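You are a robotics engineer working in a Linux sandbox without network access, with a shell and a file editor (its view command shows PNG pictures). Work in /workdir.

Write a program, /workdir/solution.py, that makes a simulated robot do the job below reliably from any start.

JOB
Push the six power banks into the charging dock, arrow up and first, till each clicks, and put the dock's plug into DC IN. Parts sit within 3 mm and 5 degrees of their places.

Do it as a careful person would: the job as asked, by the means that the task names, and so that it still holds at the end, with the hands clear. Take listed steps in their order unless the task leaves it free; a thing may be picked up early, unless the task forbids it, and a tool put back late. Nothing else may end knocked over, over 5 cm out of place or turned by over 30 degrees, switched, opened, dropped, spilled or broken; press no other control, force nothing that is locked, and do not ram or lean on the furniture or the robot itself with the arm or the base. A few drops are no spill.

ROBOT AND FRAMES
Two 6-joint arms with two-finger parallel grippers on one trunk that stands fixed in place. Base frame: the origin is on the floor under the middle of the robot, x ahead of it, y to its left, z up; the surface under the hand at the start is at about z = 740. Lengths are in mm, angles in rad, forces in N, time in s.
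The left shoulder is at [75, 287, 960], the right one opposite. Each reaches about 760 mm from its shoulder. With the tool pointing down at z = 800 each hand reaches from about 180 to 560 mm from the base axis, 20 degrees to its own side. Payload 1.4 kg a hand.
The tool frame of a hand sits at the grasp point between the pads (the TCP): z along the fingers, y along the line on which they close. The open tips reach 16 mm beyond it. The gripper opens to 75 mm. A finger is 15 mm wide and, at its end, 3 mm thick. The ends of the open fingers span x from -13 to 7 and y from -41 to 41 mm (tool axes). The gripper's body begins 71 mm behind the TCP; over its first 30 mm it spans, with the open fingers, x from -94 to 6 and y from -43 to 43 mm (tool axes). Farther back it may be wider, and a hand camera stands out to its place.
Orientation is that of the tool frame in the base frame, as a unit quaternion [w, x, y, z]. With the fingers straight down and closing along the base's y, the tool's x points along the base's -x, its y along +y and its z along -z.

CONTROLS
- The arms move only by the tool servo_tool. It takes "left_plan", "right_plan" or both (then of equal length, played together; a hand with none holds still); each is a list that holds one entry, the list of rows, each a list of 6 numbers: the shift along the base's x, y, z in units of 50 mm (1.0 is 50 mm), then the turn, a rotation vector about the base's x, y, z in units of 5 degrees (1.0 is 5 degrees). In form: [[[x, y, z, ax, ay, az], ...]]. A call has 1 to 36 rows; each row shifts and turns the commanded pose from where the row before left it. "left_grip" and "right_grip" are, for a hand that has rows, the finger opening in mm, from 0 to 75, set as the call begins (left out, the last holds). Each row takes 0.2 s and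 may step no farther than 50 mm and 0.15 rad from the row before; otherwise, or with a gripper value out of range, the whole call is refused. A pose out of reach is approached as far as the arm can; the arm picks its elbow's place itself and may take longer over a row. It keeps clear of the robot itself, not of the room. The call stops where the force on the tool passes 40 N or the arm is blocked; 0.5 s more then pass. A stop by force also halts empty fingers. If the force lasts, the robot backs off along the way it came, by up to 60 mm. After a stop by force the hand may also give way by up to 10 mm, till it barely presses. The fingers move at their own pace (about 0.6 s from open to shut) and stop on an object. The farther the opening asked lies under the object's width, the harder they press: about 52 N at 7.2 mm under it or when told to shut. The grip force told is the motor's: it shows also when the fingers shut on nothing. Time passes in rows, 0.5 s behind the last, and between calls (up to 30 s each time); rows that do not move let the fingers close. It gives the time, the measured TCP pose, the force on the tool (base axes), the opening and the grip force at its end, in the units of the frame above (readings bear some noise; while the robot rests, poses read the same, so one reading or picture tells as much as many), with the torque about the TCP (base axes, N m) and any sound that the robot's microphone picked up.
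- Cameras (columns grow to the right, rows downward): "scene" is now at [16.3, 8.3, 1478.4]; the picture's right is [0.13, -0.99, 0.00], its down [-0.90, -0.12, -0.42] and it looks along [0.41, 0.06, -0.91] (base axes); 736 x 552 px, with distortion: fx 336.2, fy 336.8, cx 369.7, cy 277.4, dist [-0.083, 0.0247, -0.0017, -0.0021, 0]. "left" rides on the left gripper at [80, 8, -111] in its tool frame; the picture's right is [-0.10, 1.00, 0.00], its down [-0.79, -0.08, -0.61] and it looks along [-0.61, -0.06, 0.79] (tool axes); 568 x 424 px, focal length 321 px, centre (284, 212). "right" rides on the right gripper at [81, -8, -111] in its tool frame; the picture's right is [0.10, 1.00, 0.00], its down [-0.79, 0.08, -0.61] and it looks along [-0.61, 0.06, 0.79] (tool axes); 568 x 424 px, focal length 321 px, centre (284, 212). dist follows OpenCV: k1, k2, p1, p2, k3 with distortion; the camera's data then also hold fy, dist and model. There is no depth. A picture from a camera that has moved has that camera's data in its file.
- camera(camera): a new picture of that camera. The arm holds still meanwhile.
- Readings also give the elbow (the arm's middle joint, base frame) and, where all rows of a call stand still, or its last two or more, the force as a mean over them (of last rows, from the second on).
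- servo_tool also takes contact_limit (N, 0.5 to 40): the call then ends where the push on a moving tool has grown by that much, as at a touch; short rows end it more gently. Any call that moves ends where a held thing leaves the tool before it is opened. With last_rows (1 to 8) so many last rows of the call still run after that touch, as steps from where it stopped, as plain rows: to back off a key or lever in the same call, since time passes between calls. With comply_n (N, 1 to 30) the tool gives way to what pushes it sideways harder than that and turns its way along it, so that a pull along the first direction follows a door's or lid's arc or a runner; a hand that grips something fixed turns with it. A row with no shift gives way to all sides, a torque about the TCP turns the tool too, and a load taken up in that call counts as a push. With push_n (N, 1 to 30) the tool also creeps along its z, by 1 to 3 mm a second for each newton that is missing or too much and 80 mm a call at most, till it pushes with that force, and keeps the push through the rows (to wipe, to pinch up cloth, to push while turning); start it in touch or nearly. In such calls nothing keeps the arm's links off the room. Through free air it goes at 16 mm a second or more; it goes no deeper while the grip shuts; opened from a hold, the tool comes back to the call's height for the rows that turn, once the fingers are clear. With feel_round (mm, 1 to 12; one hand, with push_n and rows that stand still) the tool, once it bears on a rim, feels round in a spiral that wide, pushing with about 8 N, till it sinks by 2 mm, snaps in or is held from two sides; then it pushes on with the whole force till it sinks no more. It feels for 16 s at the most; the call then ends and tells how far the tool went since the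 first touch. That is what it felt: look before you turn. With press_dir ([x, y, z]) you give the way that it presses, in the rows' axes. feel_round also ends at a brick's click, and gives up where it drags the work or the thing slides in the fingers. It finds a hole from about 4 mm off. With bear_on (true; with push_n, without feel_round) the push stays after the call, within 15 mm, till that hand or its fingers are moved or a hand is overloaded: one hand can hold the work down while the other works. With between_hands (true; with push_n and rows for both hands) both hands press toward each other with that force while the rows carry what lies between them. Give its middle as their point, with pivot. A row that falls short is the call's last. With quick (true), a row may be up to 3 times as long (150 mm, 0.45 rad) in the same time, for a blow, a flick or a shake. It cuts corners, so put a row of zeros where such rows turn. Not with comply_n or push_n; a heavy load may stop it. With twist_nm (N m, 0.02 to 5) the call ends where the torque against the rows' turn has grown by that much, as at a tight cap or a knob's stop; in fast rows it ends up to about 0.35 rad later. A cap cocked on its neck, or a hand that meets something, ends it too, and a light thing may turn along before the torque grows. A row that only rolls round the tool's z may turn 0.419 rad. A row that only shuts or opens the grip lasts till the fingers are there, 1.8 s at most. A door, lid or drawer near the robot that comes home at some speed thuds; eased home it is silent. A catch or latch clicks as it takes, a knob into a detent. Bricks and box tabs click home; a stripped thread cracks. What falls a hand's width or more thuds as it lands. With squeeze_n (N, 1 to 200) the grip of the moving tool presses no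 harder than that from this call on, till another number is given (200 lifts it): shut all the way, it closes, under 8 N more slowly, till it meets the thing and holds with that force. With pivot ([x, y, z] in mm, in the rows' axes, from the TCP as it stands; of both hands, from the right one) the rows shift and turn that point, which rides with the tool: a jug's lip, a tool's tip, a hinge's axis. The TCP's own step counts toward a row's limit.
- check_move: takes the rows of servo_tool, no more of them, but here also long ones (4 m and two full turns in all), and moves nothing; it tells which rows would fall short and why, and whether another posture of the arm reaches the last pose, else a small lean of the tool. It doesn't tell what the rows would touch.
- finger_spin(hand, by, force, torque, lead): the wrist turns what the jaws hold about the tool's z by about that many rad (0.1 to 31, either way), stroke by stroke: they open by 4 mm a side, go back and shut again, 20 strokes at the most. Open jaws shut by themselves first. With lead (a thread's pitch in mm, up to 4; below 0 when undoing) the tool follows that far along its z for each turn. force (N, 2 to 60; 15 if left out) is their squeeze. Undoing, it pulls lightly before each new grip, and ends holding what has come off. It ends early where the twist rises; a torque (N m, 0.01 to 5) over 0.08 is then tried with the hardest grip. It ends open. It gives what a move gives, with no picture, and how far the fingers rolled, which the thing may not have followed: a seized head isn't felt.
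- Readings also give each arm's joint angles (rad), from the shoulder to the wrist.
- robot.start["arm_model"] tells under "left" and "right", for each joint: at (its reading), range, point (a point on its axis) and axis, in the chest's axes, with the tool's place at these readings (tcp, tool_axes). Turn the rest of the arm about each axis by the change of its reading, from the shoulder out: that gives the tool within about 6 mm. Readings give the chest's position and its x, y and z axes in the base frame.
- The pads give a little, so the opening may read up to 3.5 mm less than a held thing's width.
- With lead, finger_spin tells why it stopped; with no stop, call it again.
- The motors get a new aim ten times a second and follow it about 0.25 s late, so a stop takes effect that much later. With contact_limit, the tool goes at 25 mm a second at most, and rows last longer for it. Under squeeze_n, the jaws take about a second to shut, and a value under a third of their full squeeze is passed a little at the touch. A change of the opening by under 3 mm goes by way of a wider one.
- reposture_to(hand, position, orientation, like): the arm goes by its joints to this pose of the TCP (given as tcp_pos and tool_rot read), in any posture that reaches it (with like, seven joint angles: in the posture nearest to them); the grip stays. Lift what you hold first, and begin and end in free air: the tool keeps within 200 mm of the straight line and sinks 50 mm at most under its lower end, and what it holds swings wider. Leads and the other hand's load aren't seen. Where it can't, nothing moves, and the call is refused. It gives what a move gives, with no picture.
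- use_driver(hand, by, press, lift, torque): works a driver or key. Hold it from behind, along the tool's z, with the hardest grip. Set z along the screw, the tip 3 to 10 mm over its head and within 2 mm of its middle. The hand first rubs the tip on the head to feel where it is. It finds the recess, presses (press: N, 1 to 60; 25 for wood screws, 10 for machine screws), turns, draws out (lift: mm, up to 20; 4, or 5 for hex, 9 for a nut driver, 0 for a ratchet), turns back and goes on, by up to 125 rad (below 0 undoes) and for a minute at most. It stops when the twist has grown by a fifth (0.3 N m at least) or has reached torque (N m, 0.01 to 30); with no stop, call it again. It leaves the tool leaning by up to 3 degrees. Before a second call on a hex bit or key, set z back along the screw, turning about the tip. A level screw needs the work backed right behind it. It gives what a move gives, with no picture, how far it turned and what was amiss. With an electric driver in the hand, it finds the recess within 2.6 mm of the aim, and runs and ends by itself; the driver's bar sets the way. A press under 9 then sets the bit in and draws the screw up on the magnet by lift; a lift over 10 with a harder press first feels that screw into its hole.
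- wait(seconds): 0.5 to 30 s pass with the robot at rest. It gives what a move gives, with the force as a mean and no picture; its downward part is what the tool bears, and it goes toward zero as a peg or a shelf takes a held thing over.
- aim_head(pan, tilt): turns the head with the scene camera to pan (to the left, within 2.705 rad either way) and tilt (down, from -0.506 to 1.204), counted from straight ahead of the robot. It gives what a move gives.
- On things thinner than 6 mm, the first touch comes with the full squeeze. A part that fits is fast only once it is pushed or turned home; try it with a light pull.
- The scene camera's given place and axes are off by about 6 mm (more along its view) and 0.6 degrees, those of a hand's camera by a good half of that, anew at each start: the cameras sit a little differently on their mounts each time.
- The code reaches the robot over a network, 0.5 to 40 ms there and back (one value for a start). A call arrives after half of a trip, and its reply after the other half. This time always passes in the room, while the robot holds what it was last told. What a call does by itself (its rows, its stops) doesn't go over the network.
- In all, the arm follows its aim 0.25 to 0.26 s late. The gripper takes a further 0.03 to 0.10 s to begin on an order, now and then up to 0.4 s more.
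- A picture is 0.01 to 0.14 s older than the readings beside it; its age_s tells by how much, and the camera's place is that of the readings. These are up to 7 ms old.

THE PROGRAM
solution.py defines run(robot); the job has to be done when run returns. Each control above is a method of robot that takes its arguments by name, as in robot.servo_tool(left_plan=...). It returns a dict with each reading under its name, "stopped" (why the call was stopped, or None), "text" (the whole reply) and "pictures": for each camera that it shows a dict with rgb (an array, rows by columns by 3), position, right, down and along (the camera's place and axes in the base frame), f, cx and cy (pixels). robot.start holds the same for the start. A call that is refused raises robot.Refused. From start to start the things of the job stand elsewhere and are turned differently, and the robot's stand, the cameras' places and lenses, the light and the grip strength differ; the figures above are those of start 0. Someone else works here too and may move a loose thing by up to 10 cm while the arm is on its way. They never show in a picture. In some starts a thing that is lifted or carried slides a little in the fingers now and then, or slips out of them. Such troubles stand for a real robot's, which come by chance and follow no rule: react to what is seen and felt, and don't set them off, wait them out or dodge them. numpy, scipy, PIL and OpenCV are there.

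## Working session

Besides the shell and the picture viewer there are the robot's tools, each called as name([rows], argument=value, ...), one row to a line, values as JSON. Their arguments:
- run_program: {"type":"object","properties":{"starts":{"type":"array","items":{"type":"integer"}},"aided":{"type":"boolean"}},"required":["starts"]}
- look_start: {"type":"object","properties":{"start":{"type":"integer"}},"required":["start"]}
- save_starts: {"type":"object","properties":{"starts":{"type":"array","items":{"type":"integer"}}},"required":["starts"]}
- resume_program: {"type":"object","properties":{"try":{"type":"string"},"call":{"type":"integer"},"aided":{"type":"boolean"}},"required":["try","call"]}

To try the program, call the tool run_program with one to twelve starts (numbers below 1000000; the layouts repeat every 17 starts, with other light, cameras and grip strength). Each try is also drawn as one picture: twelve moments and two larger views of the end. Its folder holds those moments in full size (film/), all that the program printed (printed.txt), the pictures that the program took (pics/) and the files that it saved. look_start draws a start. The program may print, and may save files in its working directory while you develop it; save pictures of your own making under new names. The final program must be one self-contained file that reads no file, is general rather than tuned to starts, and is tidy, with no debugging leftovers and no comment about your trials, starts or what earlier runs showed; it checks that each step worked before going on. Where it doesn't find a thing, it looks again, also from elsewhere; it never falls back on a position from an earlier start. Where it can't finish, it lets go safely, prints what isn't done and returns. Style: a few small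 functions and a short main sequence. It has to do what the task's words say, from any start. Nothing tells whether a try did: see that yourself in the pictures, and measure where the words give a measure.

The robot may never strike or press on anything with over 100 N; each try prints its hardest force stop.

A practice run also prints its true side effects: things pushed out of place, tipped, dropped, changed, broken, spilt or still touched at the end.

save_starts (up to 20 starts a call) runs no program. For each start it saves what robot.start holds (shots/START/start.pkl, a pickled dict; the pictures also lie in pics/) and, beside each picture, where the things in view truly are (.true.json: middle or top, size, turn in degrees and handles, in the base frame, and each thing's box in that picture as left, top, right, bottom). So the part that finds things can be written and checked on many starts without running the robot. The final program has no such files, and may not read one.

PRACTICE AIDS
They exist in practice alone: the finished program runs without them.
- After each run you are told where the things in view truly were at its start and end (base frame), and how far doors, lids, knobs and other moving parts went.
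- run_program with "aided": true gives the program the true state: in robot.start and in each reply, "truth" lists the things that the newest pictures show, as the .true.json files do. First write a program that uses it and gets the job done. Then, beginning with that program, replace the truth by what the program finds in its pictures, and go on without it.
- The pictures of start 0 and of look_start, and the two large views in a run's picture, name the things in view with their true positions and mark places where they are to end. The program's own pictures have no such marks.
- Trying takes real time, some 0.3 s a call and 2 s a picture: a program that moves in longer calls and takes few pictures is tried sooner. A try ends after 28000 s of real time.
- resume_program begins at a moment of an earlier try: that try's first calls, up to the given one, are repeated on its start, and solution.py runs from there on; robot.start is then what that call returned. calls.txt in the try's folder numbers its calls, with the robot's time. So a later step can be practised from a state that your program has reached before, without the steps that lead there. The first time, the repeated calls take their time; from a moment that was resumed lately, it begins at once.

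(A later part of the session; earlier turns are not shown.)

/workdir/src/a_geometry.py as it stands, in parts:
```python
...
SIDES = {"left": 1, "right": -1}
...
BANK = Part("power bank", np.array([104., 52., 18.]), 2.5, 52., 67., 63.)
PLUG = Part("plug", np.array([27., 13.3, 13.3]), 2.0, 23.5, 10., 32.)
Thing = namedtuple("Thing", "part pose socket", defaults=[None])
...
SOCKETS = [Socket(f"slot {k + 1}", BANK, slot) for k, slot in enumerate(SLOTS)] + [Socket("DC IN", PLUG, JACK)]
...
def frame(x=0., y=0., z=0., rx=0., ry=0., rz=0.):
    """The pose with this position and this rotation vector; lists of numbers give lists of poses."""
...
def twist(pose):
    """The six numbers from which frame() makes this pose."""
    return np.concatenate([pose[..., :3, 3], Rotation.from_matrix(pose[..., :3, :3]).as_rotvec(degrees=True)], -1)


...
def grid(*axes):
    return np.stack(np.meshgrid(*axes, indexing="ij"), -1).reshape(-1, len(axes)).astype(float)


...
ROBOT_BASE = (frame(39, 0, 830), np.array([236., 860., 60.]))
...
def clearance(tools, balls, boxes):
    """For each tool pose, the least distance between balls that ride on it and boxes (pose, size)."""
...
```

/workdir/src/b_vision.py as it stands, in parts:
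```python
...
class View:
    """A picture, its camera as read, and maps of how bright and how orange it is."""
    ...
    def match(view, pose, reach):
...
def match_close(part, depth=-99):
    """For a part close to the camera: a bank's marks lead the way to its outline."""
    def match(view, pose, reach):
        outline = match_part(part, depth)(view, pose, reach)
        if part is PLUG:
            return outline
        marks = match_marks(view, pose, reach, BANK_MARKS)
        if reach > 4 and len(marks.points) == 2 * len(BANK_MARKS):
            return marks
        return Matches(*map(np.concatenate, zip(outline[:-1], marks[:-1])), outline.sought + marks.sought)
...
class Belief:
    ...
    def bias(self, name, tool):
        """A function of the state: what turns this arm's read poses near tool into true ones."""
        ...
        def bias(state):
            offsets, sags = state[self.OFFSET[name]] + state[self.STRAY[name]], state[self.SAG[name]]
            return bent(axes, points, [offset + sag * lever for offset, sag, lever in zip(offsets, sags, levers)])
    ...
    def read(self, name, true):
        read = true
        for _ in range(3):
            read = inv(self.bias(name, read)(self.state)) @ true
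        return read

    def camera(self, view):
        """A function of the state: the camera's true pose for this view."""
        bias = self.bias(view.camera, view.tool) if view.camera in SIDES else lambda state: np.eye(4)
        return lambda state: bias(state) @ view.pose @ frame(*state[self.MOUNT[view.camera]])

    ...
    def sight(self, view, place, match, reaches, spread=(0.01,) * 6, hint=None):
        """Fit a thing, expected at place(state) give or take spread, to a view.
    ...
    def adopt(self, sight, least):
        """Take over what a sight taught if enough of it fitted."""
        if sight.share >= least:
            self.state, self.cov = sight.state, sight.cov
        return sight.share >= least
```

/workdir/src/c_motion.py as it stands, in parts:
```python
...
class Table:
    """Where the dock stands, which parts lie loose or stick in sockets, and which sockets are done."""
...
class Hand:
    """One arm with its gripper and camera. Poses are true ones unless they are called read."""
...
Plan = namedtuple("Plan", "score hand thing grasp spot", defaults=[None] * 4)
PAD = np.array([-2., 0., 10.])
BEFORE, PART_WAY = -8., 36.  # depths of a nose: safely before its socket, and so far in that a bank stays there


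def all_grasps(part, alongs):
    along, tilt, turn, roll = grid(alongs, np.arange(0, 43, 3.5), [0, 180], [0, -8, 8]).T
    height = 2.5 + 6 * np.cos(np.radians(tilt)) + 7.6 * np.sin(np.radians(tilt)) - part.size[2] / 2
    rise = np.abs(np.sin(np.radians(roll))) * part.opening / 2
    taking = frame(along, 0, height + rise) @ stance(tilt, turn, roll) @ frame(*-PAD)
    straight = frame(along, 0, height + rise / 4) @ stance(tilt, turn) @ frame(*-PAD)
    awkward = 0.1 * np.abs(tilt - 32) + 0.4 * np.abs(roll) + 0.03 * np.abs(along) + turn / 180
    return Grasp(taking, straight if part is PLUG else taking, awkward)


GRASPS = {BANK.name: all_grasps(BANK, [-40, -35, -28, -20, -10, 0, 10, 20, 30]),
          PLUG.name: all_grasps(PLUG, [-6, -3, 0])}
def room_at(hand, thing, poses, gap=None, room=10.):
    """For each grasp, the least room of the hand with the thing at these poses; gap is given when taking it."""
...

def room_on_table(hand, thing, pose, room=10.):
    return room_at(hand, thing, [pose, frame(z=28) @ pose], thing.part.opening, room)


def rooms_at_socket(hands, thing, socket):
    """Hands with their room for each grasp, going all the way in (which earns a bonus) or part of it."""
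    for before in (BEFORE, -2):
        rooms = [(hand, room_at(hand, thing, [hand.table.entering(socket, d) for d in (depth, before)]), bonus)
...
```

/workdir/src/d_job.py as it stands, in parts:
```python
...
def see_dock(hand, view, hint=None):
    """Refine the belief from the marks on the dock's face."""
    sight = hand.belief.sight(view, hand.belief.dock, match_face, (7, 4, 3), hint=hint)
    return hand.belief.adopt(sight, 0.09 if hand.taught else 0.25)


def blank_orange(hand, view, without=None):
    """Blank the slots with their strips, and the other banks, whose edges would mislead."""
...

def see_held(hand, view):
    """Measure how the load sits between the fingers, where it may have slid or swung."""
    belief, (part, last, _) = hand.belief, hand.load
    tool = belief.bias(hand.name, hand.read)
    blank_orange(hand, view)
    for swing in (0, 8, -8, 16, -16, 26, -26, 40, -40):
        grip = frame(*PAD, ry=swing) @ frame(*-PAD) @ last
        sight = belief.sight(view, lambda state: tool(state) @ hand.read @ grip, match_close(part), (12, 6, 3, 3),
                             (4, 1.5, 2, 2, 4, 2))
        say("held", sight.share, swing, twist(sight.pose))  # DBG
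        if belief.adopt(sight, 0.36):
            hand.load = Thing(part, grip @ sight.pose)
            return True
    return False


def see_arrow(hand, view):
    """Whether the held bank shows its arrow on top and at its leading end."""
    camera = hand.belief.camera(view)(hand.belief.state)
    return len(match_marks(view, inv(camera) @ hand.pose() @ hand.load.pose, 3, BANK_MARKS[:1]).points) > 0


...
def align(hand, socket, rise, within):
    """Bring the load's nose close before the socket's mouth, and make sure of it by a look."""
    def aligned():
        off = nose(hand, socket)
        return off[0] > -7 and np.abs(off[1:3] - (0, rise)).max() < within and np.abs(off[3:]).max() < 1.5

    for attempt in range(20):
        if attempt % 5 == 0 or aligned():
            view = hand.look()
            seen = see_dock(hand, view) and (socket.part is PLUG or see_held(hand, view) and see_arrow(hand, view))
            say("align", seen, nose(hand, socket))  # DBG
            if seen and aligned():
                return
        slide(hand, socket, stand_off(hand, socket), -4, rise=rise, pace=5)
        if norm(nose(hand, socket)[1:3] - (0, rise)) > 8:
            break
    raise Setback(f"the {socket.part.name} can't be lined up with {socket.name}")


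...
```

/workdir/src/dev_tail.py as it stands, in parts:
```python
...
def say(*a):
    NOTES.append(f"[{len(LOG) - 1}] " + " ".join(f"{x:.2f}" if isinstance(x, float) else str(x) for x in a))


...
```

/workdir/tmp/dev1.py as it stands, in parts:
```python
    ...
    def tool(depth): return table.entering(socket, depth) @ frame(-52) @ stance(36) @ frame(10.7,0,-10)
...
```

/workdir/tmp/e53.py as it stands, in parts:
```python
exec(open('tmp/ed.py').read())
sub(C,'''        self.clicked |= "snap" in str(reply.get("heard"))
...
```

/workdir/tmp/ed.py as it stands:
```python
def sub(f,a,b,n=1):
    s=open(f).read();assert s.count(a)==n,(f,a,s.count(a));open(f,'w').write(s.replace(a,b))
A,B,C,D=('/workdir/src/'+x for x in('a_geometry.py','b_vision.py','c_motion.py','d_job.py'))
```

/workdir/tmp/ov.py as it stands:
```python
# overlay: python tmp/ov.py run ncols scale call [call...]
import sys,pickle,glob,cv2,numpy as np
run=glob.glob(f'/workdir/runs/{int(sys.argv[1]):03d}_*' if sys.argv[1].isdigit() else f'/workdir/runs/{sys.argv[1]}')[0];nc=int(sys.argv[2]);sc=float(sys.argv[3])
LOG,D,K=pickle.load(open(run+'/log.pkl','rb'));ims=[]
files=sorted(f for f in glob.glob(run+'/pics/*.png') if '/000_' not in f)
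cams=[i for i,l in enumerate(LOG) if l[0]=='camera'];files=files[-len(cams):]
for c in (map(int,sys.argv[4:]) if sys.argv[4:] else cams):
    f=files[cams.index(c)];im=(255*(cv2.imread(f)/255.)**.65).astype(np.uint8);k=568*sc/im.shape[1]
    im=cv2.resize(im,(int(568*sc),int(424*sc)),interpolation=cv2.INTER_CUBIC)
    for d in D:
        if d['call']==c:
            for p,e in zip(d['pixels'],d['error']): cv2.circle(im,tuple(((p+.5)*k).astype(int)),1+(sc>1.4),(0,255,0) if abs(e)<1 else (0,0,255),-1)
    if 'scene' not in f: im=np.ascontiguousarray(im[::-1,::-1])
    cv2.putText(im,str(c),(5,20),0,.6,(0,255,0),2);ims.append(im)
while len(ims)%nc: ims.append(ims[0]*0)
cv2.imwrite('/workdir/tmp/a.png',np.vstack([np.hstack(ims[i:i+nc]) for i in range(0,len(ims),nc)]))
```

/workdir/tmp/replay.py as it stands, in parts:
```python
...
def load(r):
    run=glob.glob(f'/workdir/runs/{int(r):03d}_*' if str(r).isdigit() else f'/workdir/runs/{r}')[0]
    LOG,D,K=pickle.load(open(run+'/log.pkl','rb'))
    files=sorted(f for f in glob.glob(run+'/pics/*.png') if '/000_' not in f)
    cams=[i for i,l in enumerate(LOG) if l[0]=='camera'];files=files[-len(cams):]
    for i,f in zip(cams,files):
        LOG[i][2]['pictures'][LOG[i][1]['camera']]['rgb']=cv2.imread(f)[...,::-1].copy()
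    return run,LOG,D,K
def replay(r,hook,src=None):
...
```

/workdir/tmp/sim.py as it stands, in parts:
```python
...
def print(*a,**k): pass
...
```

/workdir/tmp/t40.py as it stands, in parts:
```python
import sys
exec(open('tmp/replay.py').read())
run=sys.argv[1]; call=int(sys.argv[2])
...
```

View /workdir/tmp/a.png

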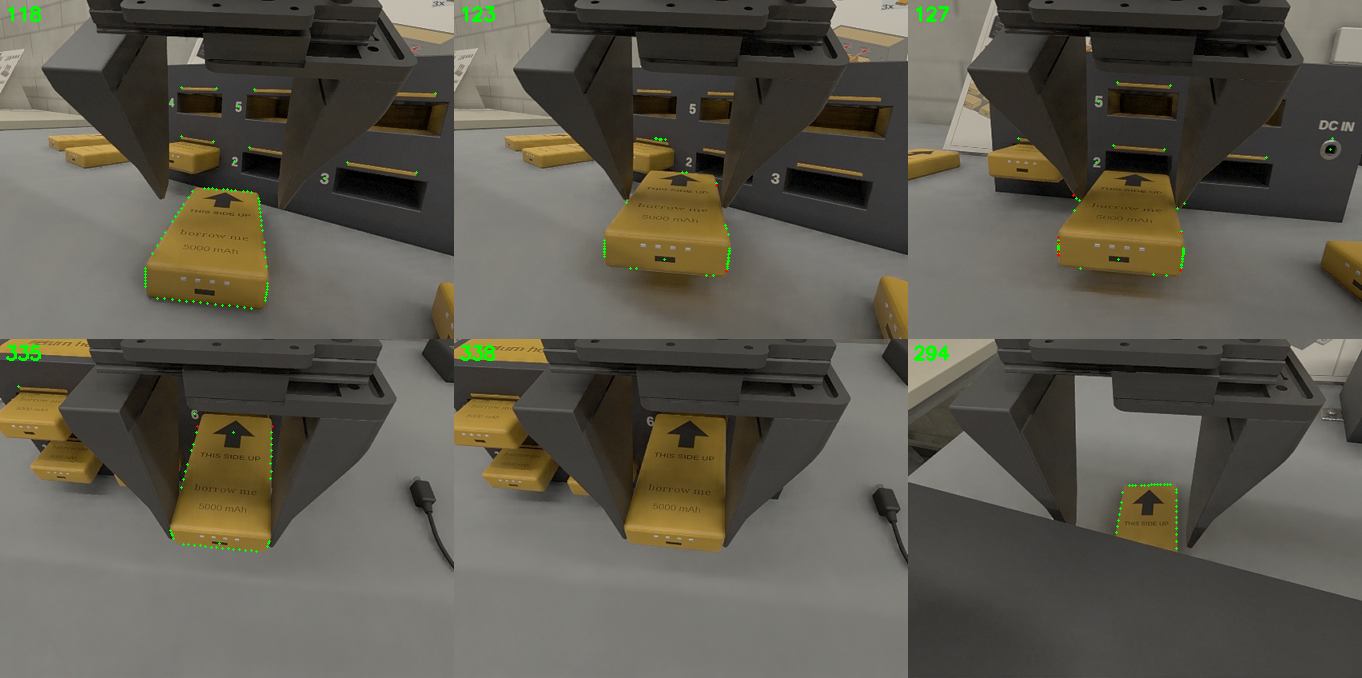

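```bash
cd /workdir && grep -h "lying" runs/029_start156/notes.txt | awk -F'[][]' '$2>=236 && $2<=282' | sed 's/  */ /g'; grep -h "lying" runs/029_start173/notes.txt | awk -F'[][]' '$2>=290 && $2<=310' | sed 's/  */ /g'; python tmp/ov.py 029_start156 3 0.8 239 241 255 280 292 294 && echo ok; cat > tmp/t45.py <<'EOF'
import glob,re,collections
S=collections.defaultdict(lambda:[0,0])
for run in sorted(glob.glob('/workdir/runs/02[1-9]_*')):
    try: N=open(run+'/notes.txt').read().split('\n')
    except: continue
    key=None;held=set()
    for line in N:
        m=re.match(r"\[(\d+)\] PLAN slot (\d) (\w+) .* grasp \[(.*?)\]",line)
        if m:
            g=[float(x) for x in m[4].split()];key=(int(m[2])>3,round(-g[4]/3.5)*3.5,g[0])
        elif 'PLAN' in line: key=None
        m=re.match(r"\[(\d+)\] held",line)
        if m: held.add(m[1])
        m=re.match(r"\[(\d+)\] align (\w+)",line)
        if m and key: S[key][0]+=1;S[key][1]+=m[2]=='False' and m[1] not in held
for k in sorted(S): print(k,S[k],end='; ')
EOF
python tmp/t45.py
```

```text
[239] lying 0.54 1 [ 0.55 -0.39 0.25 0.02 -0. 1.91]
[241] lying 0.37 1 [-0.23 -0.04 -0.04 0.01 0. 0.17]
[253] lying 0.41 2 [-15.7 -9.7 -0.03 -0.03 -0. 1.3 ]
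[255] lying 0.00 1 [ 0. 0. 0. -0. -0. 0.]
[280] lying 0.48 1 [-0.11 -1.88 0.05 0. 0. 1.27]
[294] lying 0.52 1 [ 0.29 1.21 0.14 0. -0. -0.51]
[296] lying 0.00 1 [ 0. 0. 0. 0. -0. 0.]
[308] lying 0.92 2 [-3.95 1.27 -0.22 0. 0.01 0.04]
[310] lying 0.93 2 [ 0.21 -0.61 0.06 -0. 0.01 0.06]
ok
(False, 31.5, -28.0) [8, 0]; (False, 31.5, -10.0) [40, 0]; (False, 35.0, -40.0) [16, 0]; (False, 35.0, -20.0) [10, 0]; (False, 35.0, -10.0) [42, 0]; (False, 38.5, -40.0) [20, 0]; (False, 38.5, -10.0) [110, 0]; (False, 38.5, 0.0) [61, 0]; (False, 42.0, -40.0) [15, 0]; (False, 42.0, -35.0) [151, 0]; (False, 42.0, 0.0) [138, 0]; (True, 0.0, -40.0) [26, 15]; (True, 3.5, -28.0) [4, 0]; (True, 7.0, -28.0) [11, 0]; (True, 14.0, -20.0) [32, 0]; (True, 21.0, -20.0) [2, 0]; (True, 21.0, -10.0) [5, 0]; (True, 24.5, -40.0) [61, 0]; (True, 24.5, -10.0) [28, 0]; (True, 28.0, -40.0) [31, 0]; (True, 28.0, -10.0) [9, 0]; (True, 31.5, -40.0) [265, 0]; (True, 31.5, -20.0) [3, 0]; (True, 31.5, -10.0) [45, 0]; (True, 35.0, -40.0) [16, 0]; (True, 35.0, -35.0) [4, 0]; (True, 38.5, -35.0) [16, 0]; (True, 38.5, -28.0) [3, 0]; (True, 38.5, -20.0) [9, 0]; (True, 42.0, -40.0) [6, 0]; (True, 42.0, -35.0) [2, 0]; 
```

View /workdir/tmp/a.png

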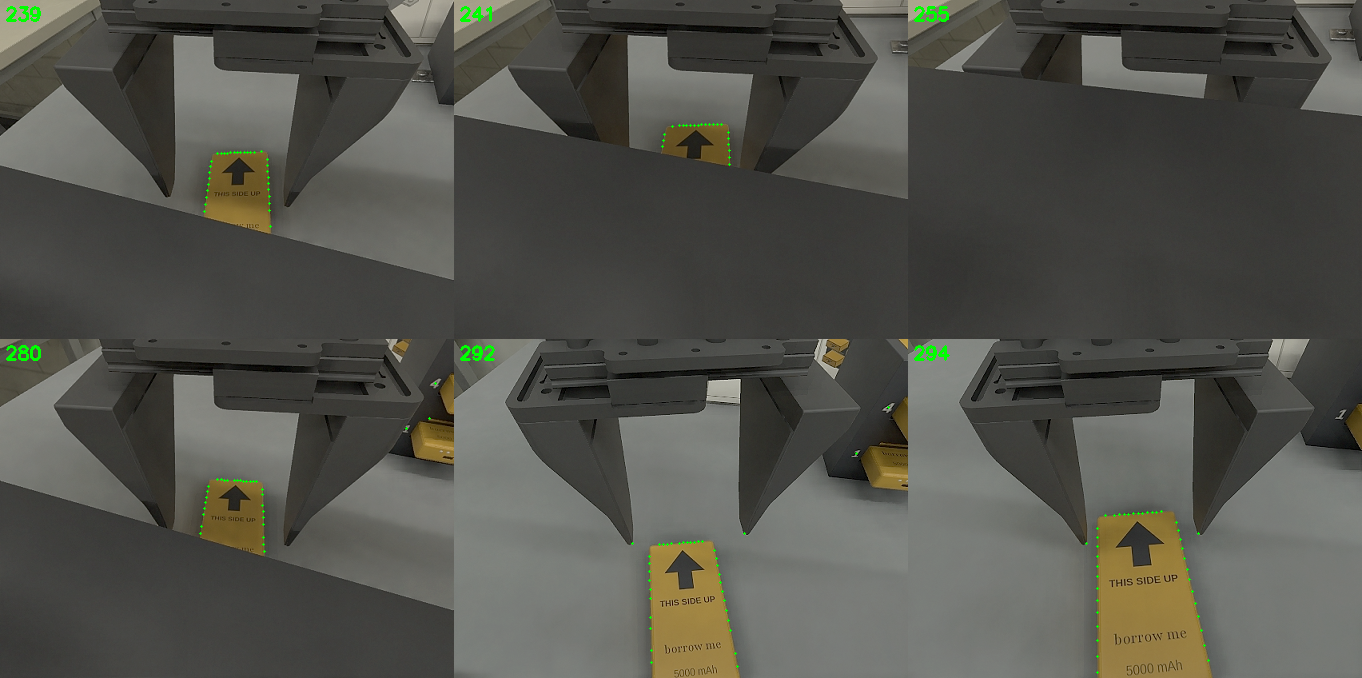

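```bash
cd /workdir && cat > tmp/t46.py <<'EOF'
import sys
exec(open('tmp/replay.py').read())
run=sys.argv[1]; calls=list(map(int,sys.argv[2:]))
import pickle
def patch(g):
    orig=g['see_held']
    def see_held(hand,view):
        n=len(g['LOG'])-1
        if n in calls:
            pickle.dump(dict(state=hand.belief.state,cov=hand.belief.cov,belief={k:v for k,v in hand.belief.__dict__.items()},read=hand.read,name=hand.name,load=hand.load.pose,pic=g['LOG'][n][2]['pictures'][hand.name],things=[(t.part.name,t.pose,t.socket and t.socket.name) for t in hand.table.things]),open(f'tmp/held_{run[-3:]}_{n}.pkl','wb'))
            if n==calls[-1]: raise Halt
        return orig(hand,view)
    g['see_held']=see_held
def hook(n,name,g,loc):
    if n==1: patch(g)
replay(run,hook)
EOF
time python tmp/t46.py 029_start173 123 127; ls tmp/held_*; cat > tmp/t47.py <<'EOF'
import glob,re,numpy as np
np.set_printoptions(precision=1,suppress=True,linewidth=200)
for run in sorted(glob.glob('/workdir/runs/02[0-9]_*')):
    try: N=open(run+'/notes.txt').read().split('\n')
    except: continue
    by={}
    for line in N:
        m=re.match(r"\[(\d+)\] held ([\d.]+) (-?\d+) \[(.*?)\]",line)
        if m: by.setdefault(int(m[1]),[]).append((float(m[2]),int(m[3]),np.array(m[4].split(),float)))
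    fails=[]
    for c,l in by.items():
        s,sw,t=l[-1]
        if s>=0.36 and (abs(t[0])>4.5 or abs(t[2])>3 or abs(sw+t[4])>5): print(run[-12:],c,s,sw,t)
        if s<0.36: fails.append(c)
    if fails: print(run[-12:],'FAIL',fails[:6],len(fails))
EOF
python tmp/t47.py
```

```text
advance: the power bank has left the fingers
advance: the power bank has left the fingers
tmp/held_173_123.pkl
tmp/held_173_127.pkl
/020_start37 84 0.37 0 [-0.4  0.1 -5.2  1.   4.6  1.6]
/020_start39 115 0.63 0 [ 0.6  0.7 -6.1  0.8  0.7  0.1]
/020_start39 337 0.68 0 [-0.5  0.3 -0.5 -0.4  7.3  0.3]
/020_start39 507 0.69 8 [  0.3   0.3 -12.5  -0.1  -8.5   0.1]
/020_start39 584 0.92 -8 [ -0.8  -1.    1.9   0.3 -11.    0.3]
/020_start39 748 0.78 0 [-0.2 -0.9 -4.   3.3 -0.4 -0.8]
/020_start39 FAIL [387] 1
/021_start35 176 0.5 0 [-0.4  0.1 -3.1  0.4  4.4  0. ]
/023_start62 442 0.46 -8 [ 1.7  0.2  0.1 -0.2 -0.2  0.8]
/023_start62 FAIL [208, 210, 258, 260] 4
/023_start63 FAIL [369, 371, 471, 473] 4
/023_start66 124 0.87 0 [-2.  -0.6 -3.6  0.2  0.5 -0.5]
/023_start66 FAIL [173, 175, 291] 3
/024_start69 82 0.64 0 [-0.5  0.2 -2.5 -0.4  5.3 -0.3]
/024_start75 59 0.51 0 [-0.2  0.2 -3.6 -0.   4.8 -0.3]
/024_start75 151 0.55 0 [-1.4  0.6 -3.9  0.8  6.2  1. ]
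/024_start76 74 0.42 0 [-6.7 -0.1 -0.   0.1 -2.1 -0.6]
/024_start78 73 0.65 0 [-0.4 -0.2 -3.4 -0.1  4.2 -0.3]
/025_start82 136 0.59 0 [-1.4  0.1 -3.4 -0.4  3.9 -0.3]
/025_start82 170 0.69 0 [-1.2 -0.2 -3.4  0.1  3.8 -0. ]
/025_start85 132 0.59 0 [-0.9  0.3 -5.4 -0.3 -0.2 -0.4]
/025_start85 185 0.57 0 [ 1.2  1.3 -5.7 -0.   0.5 -0.1]
/025_start86 207 0.58 0 [-1.6  0.2 -3.  -0.9  1.  -0.6]
027_start102 219 0.55 0 [ 1.1  0.6 -6.3  0.4  0.7 -0. ]
027_start107 139 0.41 -16 [ 1.1 -0.9 -4.1 -1.3 -1.9 -1.2]
027_start111 94 0.68 0 [-1.2 -0.3 -7.  -0.5  6.8 -0.1]
/027_start93 97 0.59 0 [ 0.2 -0.3 -3.4 -0.3  4.5 -0.3]
/027_start93 177 0.51 0 [-0.4 -0.1 -4.4 -0.8 -0.7 -0.2]
028_start102 90 0.38 -8 [-3.8 -0.2 -7.  -0.2 10.5 -0.1]
028_start111 221 0.52 0 [-0.6  0.2 -3.8  0.   4.2  0.2]
028_start122 28 0.76 0 [-1.   0.3 -4.3  0.3 -0.3 -0.1]
028_start136 FAIL [63, 65, 67, 71, 73, 75] 24
028_start141 110 0.53 0 [ 0.1  0.4 -4.7 -0.1  3.8 -0. ]
028_start141 317 0.83 0 [-0.1 -0.2 -2.4 -0.1  8.4  0.3]
029_start123 253 0.84 0 [ 1.2  0.1 -2.1 -0.2  7.6  0.7]
029_start170 113 0.68 0 [-0.2 -0.7 -5.4 -0.2 -0.2 -0.2]
029_start170 162 0.59 0 [-0.1  0.1 -6.5 -0.5 -0.4 -0.3]
029_start173 501 0.71 0 [ 0.7  0.  -2.8 -0.8 10.5  0.9]
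029_start173 FAIL [123, 125, 127, 129, 131, 133] 19
029_start175 103 0.57 0 [  1.2  -0.6 -11.6  -0.2  -1.1   0.2]
029_start175 224 0.72 0 [ 0.2  0.3 -3.4 -0.5  4.5  0.5]
029_start179 104 0.43 0 [-0.4  0.1 -4.3 -0.7 -0.8 -0.4]
029_start179 141 0.62 0 [-1.2 -0.3 -3.  -0.   4.6 -0.1]
real	0m46.768s
user	0m47.128s
sys	0m2.545s
```

```bash
cd /workdir && cat > tmp/t48.py <<'EOF'
import sys,glob,pickle
exec("".join(open(f).read() for f in sorted(glob.glob('/workdir/src/[a-d]_*.py'))))
np.set_printoptions(precision=1,suppress=True,linewidth=200)
DEBUG=[];say=lambda *a:None
def mk(f):
    d=pickle.load(open(f,'rb'));t=Table();t.belief.__dict__.update(d['belief'])
    t.things=[Thing(BANK if n==BANK.name else PLUG,p,next((s for s in SOCKETS if s.name==sn),None)) for n,p,sn in d['things']]
    h=Hand.__new__(Hand);h.name,h.side,h.table,h.belief,h.read=d['name'],SIDES[d['name']],t,t.belief,d['read'];h.load=Thing(BANK,d['load'])
    return h,View(h.name,d['pic'],h.read)
if __name__=='__main__':
  for f in sys.argv[1:]:
    hand,view=mk(f);belief=hand.belief;tool=belief.bias(hand.name,hand.read);blank_orange(hand,view);last=hand.load.pose;out=[]
    for swing in (0,8,-8,-16):
      for dx in (0,-8,8):
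        for dz in (0,-6,-12,5):
            grip=frame(*PAD,ry=swing)@frame(*-PAD)@last@frame(dx,0,dz)
            s=belief.sight(view,lambda st:tool(st)@hand.read@grip,match_close(BANK),(12,6,3,3),(4,1.5,2,2,4,2))
            out.append((round(s.share,2),swing,dx,dz,twist(inv(last)@grip@s.pose)))
    for o in sorted(out,key=lambda o:-o[0])[:8]: print(o)
EOF
python tmp/t48.py tmp/held_173_123.pkl tmp/held_173_127.pkl
```

```text
(np.float64(0.86), 8, 0, -12, array([ -1.4,   0.5, -13.1,  -0.6,   0.3,   0.4]))
(np.float64(0.86), -16, 0, -12, array([ -1. ,   0.5, -12.8,  -0.6,   0.1,   0.4]))
(np.float64(0.86), -16, -8, -12, array([ -1.3,   0.5, -12.8,  -0.6,   0.2,   0.4]))
(np.float64(0.84), 0, 0, -12, array([ -1.2,   0.5, -13. ,  -0.6,   0.2,   0.4]))
(np.float64(0.84), -8, 0, -12, array([ -1.1,   0.5, -12.9,  -0.6,   0.1,   0.4]))
(np.float64(0.84), -8, -8, -12, array([ -1.5,   0.5, -12.9,  -0.5,   0.2,   0.4]))
(np.float64(0.8), -8, 0, -6, array([ -1.2,   0.5, -12.3,  -0.6,   0.2,   0.4]))
(np.float64(0.79), 0, 8, -12, array([ -0.9,   0.5, -13. ,  -0.6,   0.2,   0.4]))
(np.float64(0.82), -16, 0, -12, array([ -1.3,   0.3, -12.9,  -0.4,   0.3,   0.5]))
(np.float64(0.8), -8, 0, -12, array([ -1.3,   0.3, -12.9,  -0.4,   0.3,   0.5]))
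(np.float64(0.79), 0, 0, -12, array([ -1.4,   0.3, -13.1,  -0.4,   0.3,   0.5]))
(np.float64(0.78), 0, 8, -12, array([ -1.1,   0.3, -13.1,  -0.4,   0.3,   0.5]))
(np.float64(0.76), 8, 0, -12, array([ -1.5,   0.3, -13.2,  -0.1,   0.4,   0.5]))
(np.float64(0.75), 8, 8, -12, array([ -1.3,   0.3, -13.2,  -0.4,   0.4,   0.5]))
(np.float64(0.75), -8, 8, -12, array([ -0.9,   0.3, -13. ,  -0.3,   0.2,   0.5]))
(np.float64(0.74), -8, -8, -12, array([ -1.6,   0.3, -13. ,  -0.3,   0.4,   0.5]))
```

```bash
cd /workdir && python - <<'EOF'
exec(open('tmp/ed.py').read())
sub(D,'''    """Measure how the load sits between the fingers, where it may have slid or swung."""
    belief, (part, last, _) = hand.belief, hand.load
    tool = belief.bias(hand.name, hand.read)
    blank_orange(hand, view)
    for swing in (0, 8, -8, 16, -16, 26, -26, 40, -40):
        grip = frame(*PAD, ry=swing) @ frame(*-PAD) @ last
        sight = belief.sight(view, lambda state: tool(state) @ hand.read @ grip, match_close(part), (12, 6, 3, 3),
                             (4, 1.5, 2, 2, 4, 2))
        say("held", sight.share, swing, twist(sight.pose))  # DBG
        if belief.adopt(sight, 0.36):
            hand.load = Thing(part, grip @ sight.pose)
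            return True
    return False
''','''    """Measure how the load sits between the fingers, where it may have swung or slid down."""
    belief, (part, last, _) = hand.belief, hand.load
    tool, found = belief.bias(hand.name, hand.read), None
    blank_orange(hand, view)
    for swing, drop in grid([0, 8, -8, 16, -16, 26, -26, 40, -40], [0, 7, 13]):
        grip = frame(*PAD, ry=swing) @ frame(*-PAD) @ last @ frame(z=-drop)
        sight = belief.sight(view, lambda state: tool(state) @ hand.read @ grip, match_close(part), (12, 6, 3, 3),
                             (4, 1.5, 2, 2, 4, 2))
        if found is None or sight.share > found.share + 0.08:
            found = sight._replace(pose=grip @ sight.pose)
        if found.share > 0.55:
            break
    say("held", found.share, int(swing), twist(inv(last) @ found.pose))  # DBG
    if not belief.adopt(found, 0.36):
        return False
    hand.load = Thing(part, found.pose)
    return True
''')
sub(C,'''def room_on_table(hand, thing, pose, room=10.):
    return room_at(hand, thing, [pose, frame(z=28) @ pose], thing.part.opening, room)
''','''def room_on_table(hand, thing, pose, room=10.):
    """For each grasp, the room to take a thing; none if the robot's base would hide it from the hand's camera."""
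    above = frame(z=28) @ pose
    reads = hand.belief.read(hand.name, above @ GRASPS[thing.part.name].taking)
    room = np.where(clearance(reads, LINE_OF_SIGHT, [ROBOT_BASE]) > 3, room, -np.inf)
    return room_at(hand, thing, [pose, above], thing.part.opening, room)
''')
sub(C,"PAD = np.array([-2., 0., 10.])\n","PAD = np.array([-2., 0., 10.])\nLINE_OF_SIGHT = np.linspace((80, 0, -111, 0), (15, 0, 44, 0), 20)  # from a hand's camera to what the fingers hover over\n")
sub(C,"    awkward = 0.1 * np.abs(tilt - 32) + 0.4 * np.abs(roll) + 0.03 * np.abs(along) + turn / 180\n",
"    awkward = 0.1 * np.abs(tilt - 32) + 0.4 * np.abs(roll) + 0.03 * np.abs(along) + turn / 180\n    awkward += 2 * (tilt < 5) * (along < -30)  # the gripper would hide the dock's marks\n")
sub(D,'''            seen = see_dock(hand, view) and (socket.part is PLUG or see_held(hand, view) and see_arrow(hand, view))
''','''            seen = see_dock(hand, view) or attempt > 8
            seen = seen and (socket.part is PLUG or see_held(hand, view) and see_arrow(hand, view))
''')
EOF
for r in 029_start123 028_start141 029_start173 029_start156; do echo == $r; sed -n '/PLAN DC IN/,$p' runs/$r/notes.txt | grep -E "held|press|align|slide \(5|HEARD|SETB|down|gap" | sed 's/  */ /g; s/np.float64//g' | cut -c1-100 | head -16; done
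```

```text
== 029_start123
[195] down [-0.02 -0.88 0.47 -0.05 -0.12 -0.09]
[196] gap 12.90
[198] held 0.68 0 [ 2.13 0.01 1.17 0.02 -0.56 0.99]
[200] align True [-13.35 1.33 -9.6 0.6 0.03 -0.26]
[202] align True [-3.7 0.2 1.8 -0.07 -0.03 -0.1 ]
[204] align True [-3.69 0.36 0.52 -0.03 -0.18 0.12]
[205] slide (5,) [ 2.1 -0.17 0.06 0.01 0.64 0.14] [-4.5, 0.3, 2.1]
[206] press 10 [ 6.86 0.5 1.38 -0.07 1.04 0.6 ] [-8.1, 0.5, 14.8] 
[207] press 13 [ 9.32 0.6 3. -0.22 1.54 0.92] [-7.8, -0.4, 14.4] 
[209] align True [-9.26 -0.53 4.64 -0.06 -0.46 0.18]
[211] align True [-6.43 0.28 2.26 -0.16 0.18 0.09]
[212] slide (5,) [ 1.93 -0.45 -1.7 0.23 1.1 -0.1 ] [-3.4, -0.3, 0.1]
[213] press 10 [ 2.1 -0.16 -7.24 0.67 3.41 -0.01] [-2.6, 0.0, 1.7] 
[215] align True [-12.19 -0.97 -9.29 0.57 0.41 -0.26]
[219] align True [-2.97 0.78 -0.1 0.04 -0.19 0.43]
[220] slide (5,) [ 1.73 0.29 -2.27 0.09 0.72 0.12] [-1.5, 0.1, 0.6]
== 028_start141
[244] down [-0.4 0.02 -0.31 0.19 -0.14 -0.02]
[245] gap 12.90
[247] held 0.86 0 [ 3.29 -0.42 0.03 -1. -0.38 0.27]
[249] align True [-12.27 0.73 -8.61 0.3 -0.04 -0.34]
[251] align True [-3.99 0.44 1.57 -0.23 -0.05 0.28]
[252] slide (5,) [ 3.11 0.18 -0.34 -0.26 0.23 0.25] [-2.6, -0.3, 0.9]
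[253] press 10 [ 8.08 0.19 0.47 -0.06 0.52 0.29] [-2.9, 0.3, 2.8] 
[254] press 13 [10.92 0.53 0.91 -0.18 0.74 0.13] [-11.7, -0.8, 14.4] 
[256] align True [-11.77 -0.46 -0.13 0.17 0.4 -0.04]
[260] align True [-2.01 1.49 3.17 0.05 -0.27 0.29]
[262] align True [-5.1 0.08 1.56 -0.01 0.06 0.24]
[263] slide (5,) [4.42 0.27 2.84 0.24 0.35 0.14] [-1.1, 0.2, -1.2]
[264] press 10 [ 8.46 -0.34 3.19 0.53 1. 0.3 ] [-11.1, -1.5, 12.8] 
[265] press 13 [ 9.25 -0.72 3.49 0.69 2.25 0.42] [-13.5, -0.4, 13.5] 
[267] align True [-11.17 -1.18 4.23 0.53 0.39 -0.13]
[269] align True [-5.04 0.57 -0.22 -0.04 -0.24 0.09]
== 029_start173
[420] down [-0.6 0.65 -0.11 -0.09 -0.1 -0.4 ]
[421] gap 12.80
[423] held 0.68 0 [ 1.18 0.8 0.37 -0.35 -0.83 1.97]
[425] align True [-13.16 2.24 -9.44 0.45 -0.27 -0.27]
[428] align True [-2.75 1.76 1.15 0.26 0.25 0.06]
[431] align True [-3.49 0.37 2.1 -0.05 -0.1 0.07]
[433] align True [-5.27 0.31 -0.28 -0.18 0.05 -0.04]
[435] align True [-2.87 1.08 2.11 -0.09 -0.16 -0.01]
[438] align True [-2.31 1.01 1.61 0.15 0.03 0.17]
[441] align True [-4.49 -0.27 0.96 0.01 0.05 -0.15]
[442] slide (5,) [ 0.06 -2.37 -2.6 -0.4 1.3 -0.01] [-4.6, 0.0, 0.0]
[443] press 10 [ 0.08 -2.95 -8.61 -0.77 4.1 0.53] [-4.8, 0.1, 1.6] 
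[445] align True [-11.59 -1.61 -8.86 -0.02 0.18 -0.43]
[448] align True [-4.49 0.97 2.73 -0.06 -0.11 0.32]
[450] align True [-3.05 0.7 2.81 -0.03 -0.07 0.02]
[453] align True [-3.89 1.31 3.32 -0.15 -0.05 0.02]
== 029_start156
[350] down [ 0.09 -0.45 -0.52 0.09 -0.02 -0.1 ]
[351] gap 12.70
[353] held 0.71 0 [ 2.27 0.02 0.25 -0.18 -0.09 1.59]
[355] align True [-15.44 2.82 -10.7 0.21 -0. 0.59]
[361] align True [-4.46 0.98 0.41 0.45 -0.19 0.08]
[364] align True [-3.7 -0.14 1.56 0.17 0.11 0.16]
[365] slide (5,) [-1.36 -1.07 -3.65 -0.12 1.46 0.1 ] [-5.1, -0.6, -0.3]
[367] align True [-11.97 -1.36 -4.33 0.11 0.23 0.03]
[369] align True [-4.95 1.33 2.67 0.24 0.03 -0.04]
[374] align True [-2.23 0.88 3.13 0.15 -0.31 -0.27]
[376] align True [-5.28 -0.33 2.27 0.04 0.17 0.04]
[377] slide (5,) [-1.27 -0.79 -4.1 -0.29 2.1 0.34] [-3.9, 0.5, -0.6]
[379] align True [-11.73 -0.68 -5.75 0.01 0.48 0.15]
[384] align True [-2.32 1.16 -0.14 -0.09 0.04 0.25]
[386] align True [-4.01 -0.89 -1.94 -0.24 0.3 0.3 ]
[388] align True [-3.75 -0.32 0.54 0.48 -0.17 -0.16]
```

```bash
cd /workdir && ls && wc -l src/*.py && diff -r src tmp/src_bak7 | head -150
```

```text
build.py
pics
runs
shots
solution.py
src
start0
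tmp
  180 src/a_geometry.py
  428 src/b_vision.py
  333 src/c_motion.py
  509 src/d_job.py
   53 src/dev_tail.py
 1503 total
diff -r src/c_motion.py tmp/src_bak7/c_motion.py
194d193
< LINE_OF_SIGHT = np.linspace((80, 0, -111, 0), (15, 0, 44, 0), 20)  # from a hand's camera to what the fingers hover over
205d203
<     awkward += 2 * (tilt < 5) * (along < -30)  # the gripper would hide the dock's marks
226,230c224
<     """For each grasp, the room to take a thing; none if the robot's base would hide it from the hand's camera."""
<     above = frame(z=28) @ pose
<     reads = hand.belief.read(hand.name, above @ GRASPS[thing.part.name].taking)
<     room = np.where(clearance(reads, LINE_OF_SIGHT, [ROBOT_BASE]) > 3, room, -np.inf)
<     return room_at(hand, thing, [pose, above], thing.part.opening, room)
---
>     return room_at(hand, thing, [pose, frame(z=28) @ pose], thing.part.opening, room)
diff -r src/d_job.py tmp/src_bak7/d_job.py
193c193
<     """Measure how the load sits between the fingers, where it may have swung or slid down."""
---
>     """Measure how the load sits between the fingers, where it may have slid or swung."""
195c195
<     tool, found = belief.bias(hand.name, hand.read), None
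---
>     tool = belief.bias(hand.name, hand.read)
197,198c197,198
<     for swing, drop in grid([0, 8, -8, 16, -16, 26, -26, 40, -40], [0, 7, 13]):
<         grip = frame(*PAD, ry=swing) @ frame(*-PAD) @ last @ frame(z=-drop)
---
>     for swing in (0, 8, -8, 16, -16, 26, -26, 40, -40):
>         grip = frame(*PAD, ry=swing) @ frame(*-PAD) @ last
201,209c201,205
<         if found is None or sight.share > found.share + 0.08:
<             found = sight._replace(pose=grip @ sight.pose)
<         if found.share > 0.55:
<             break
<     say("held", found.share, int(swing), twist(inv(last) @ found.pose))  # DBG
<     if not belief.adopt(found, 0.36):
<         return False
<     hand.load = Thing(part, found.pose)
<     return True
---
>         say("held", sight.share, swing, twist(sight.pose))  # DBG
>         if belief.adopt(sight, 0.36):
>             hand.load = Thing(part, grip @ sight.pose)
>             return True
>     return False
346,347c342
<             seen = see_dock(hand, view) or attempt > 8
<             seen = seen and (socket.part is PLUG or see_held(hand, view) and see_arrow(hand, view))
---
>             seen = see_dock(hand, view) and (socket.part is PLUG or see_held(hand, view) and see_arrow(hand, view))
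```

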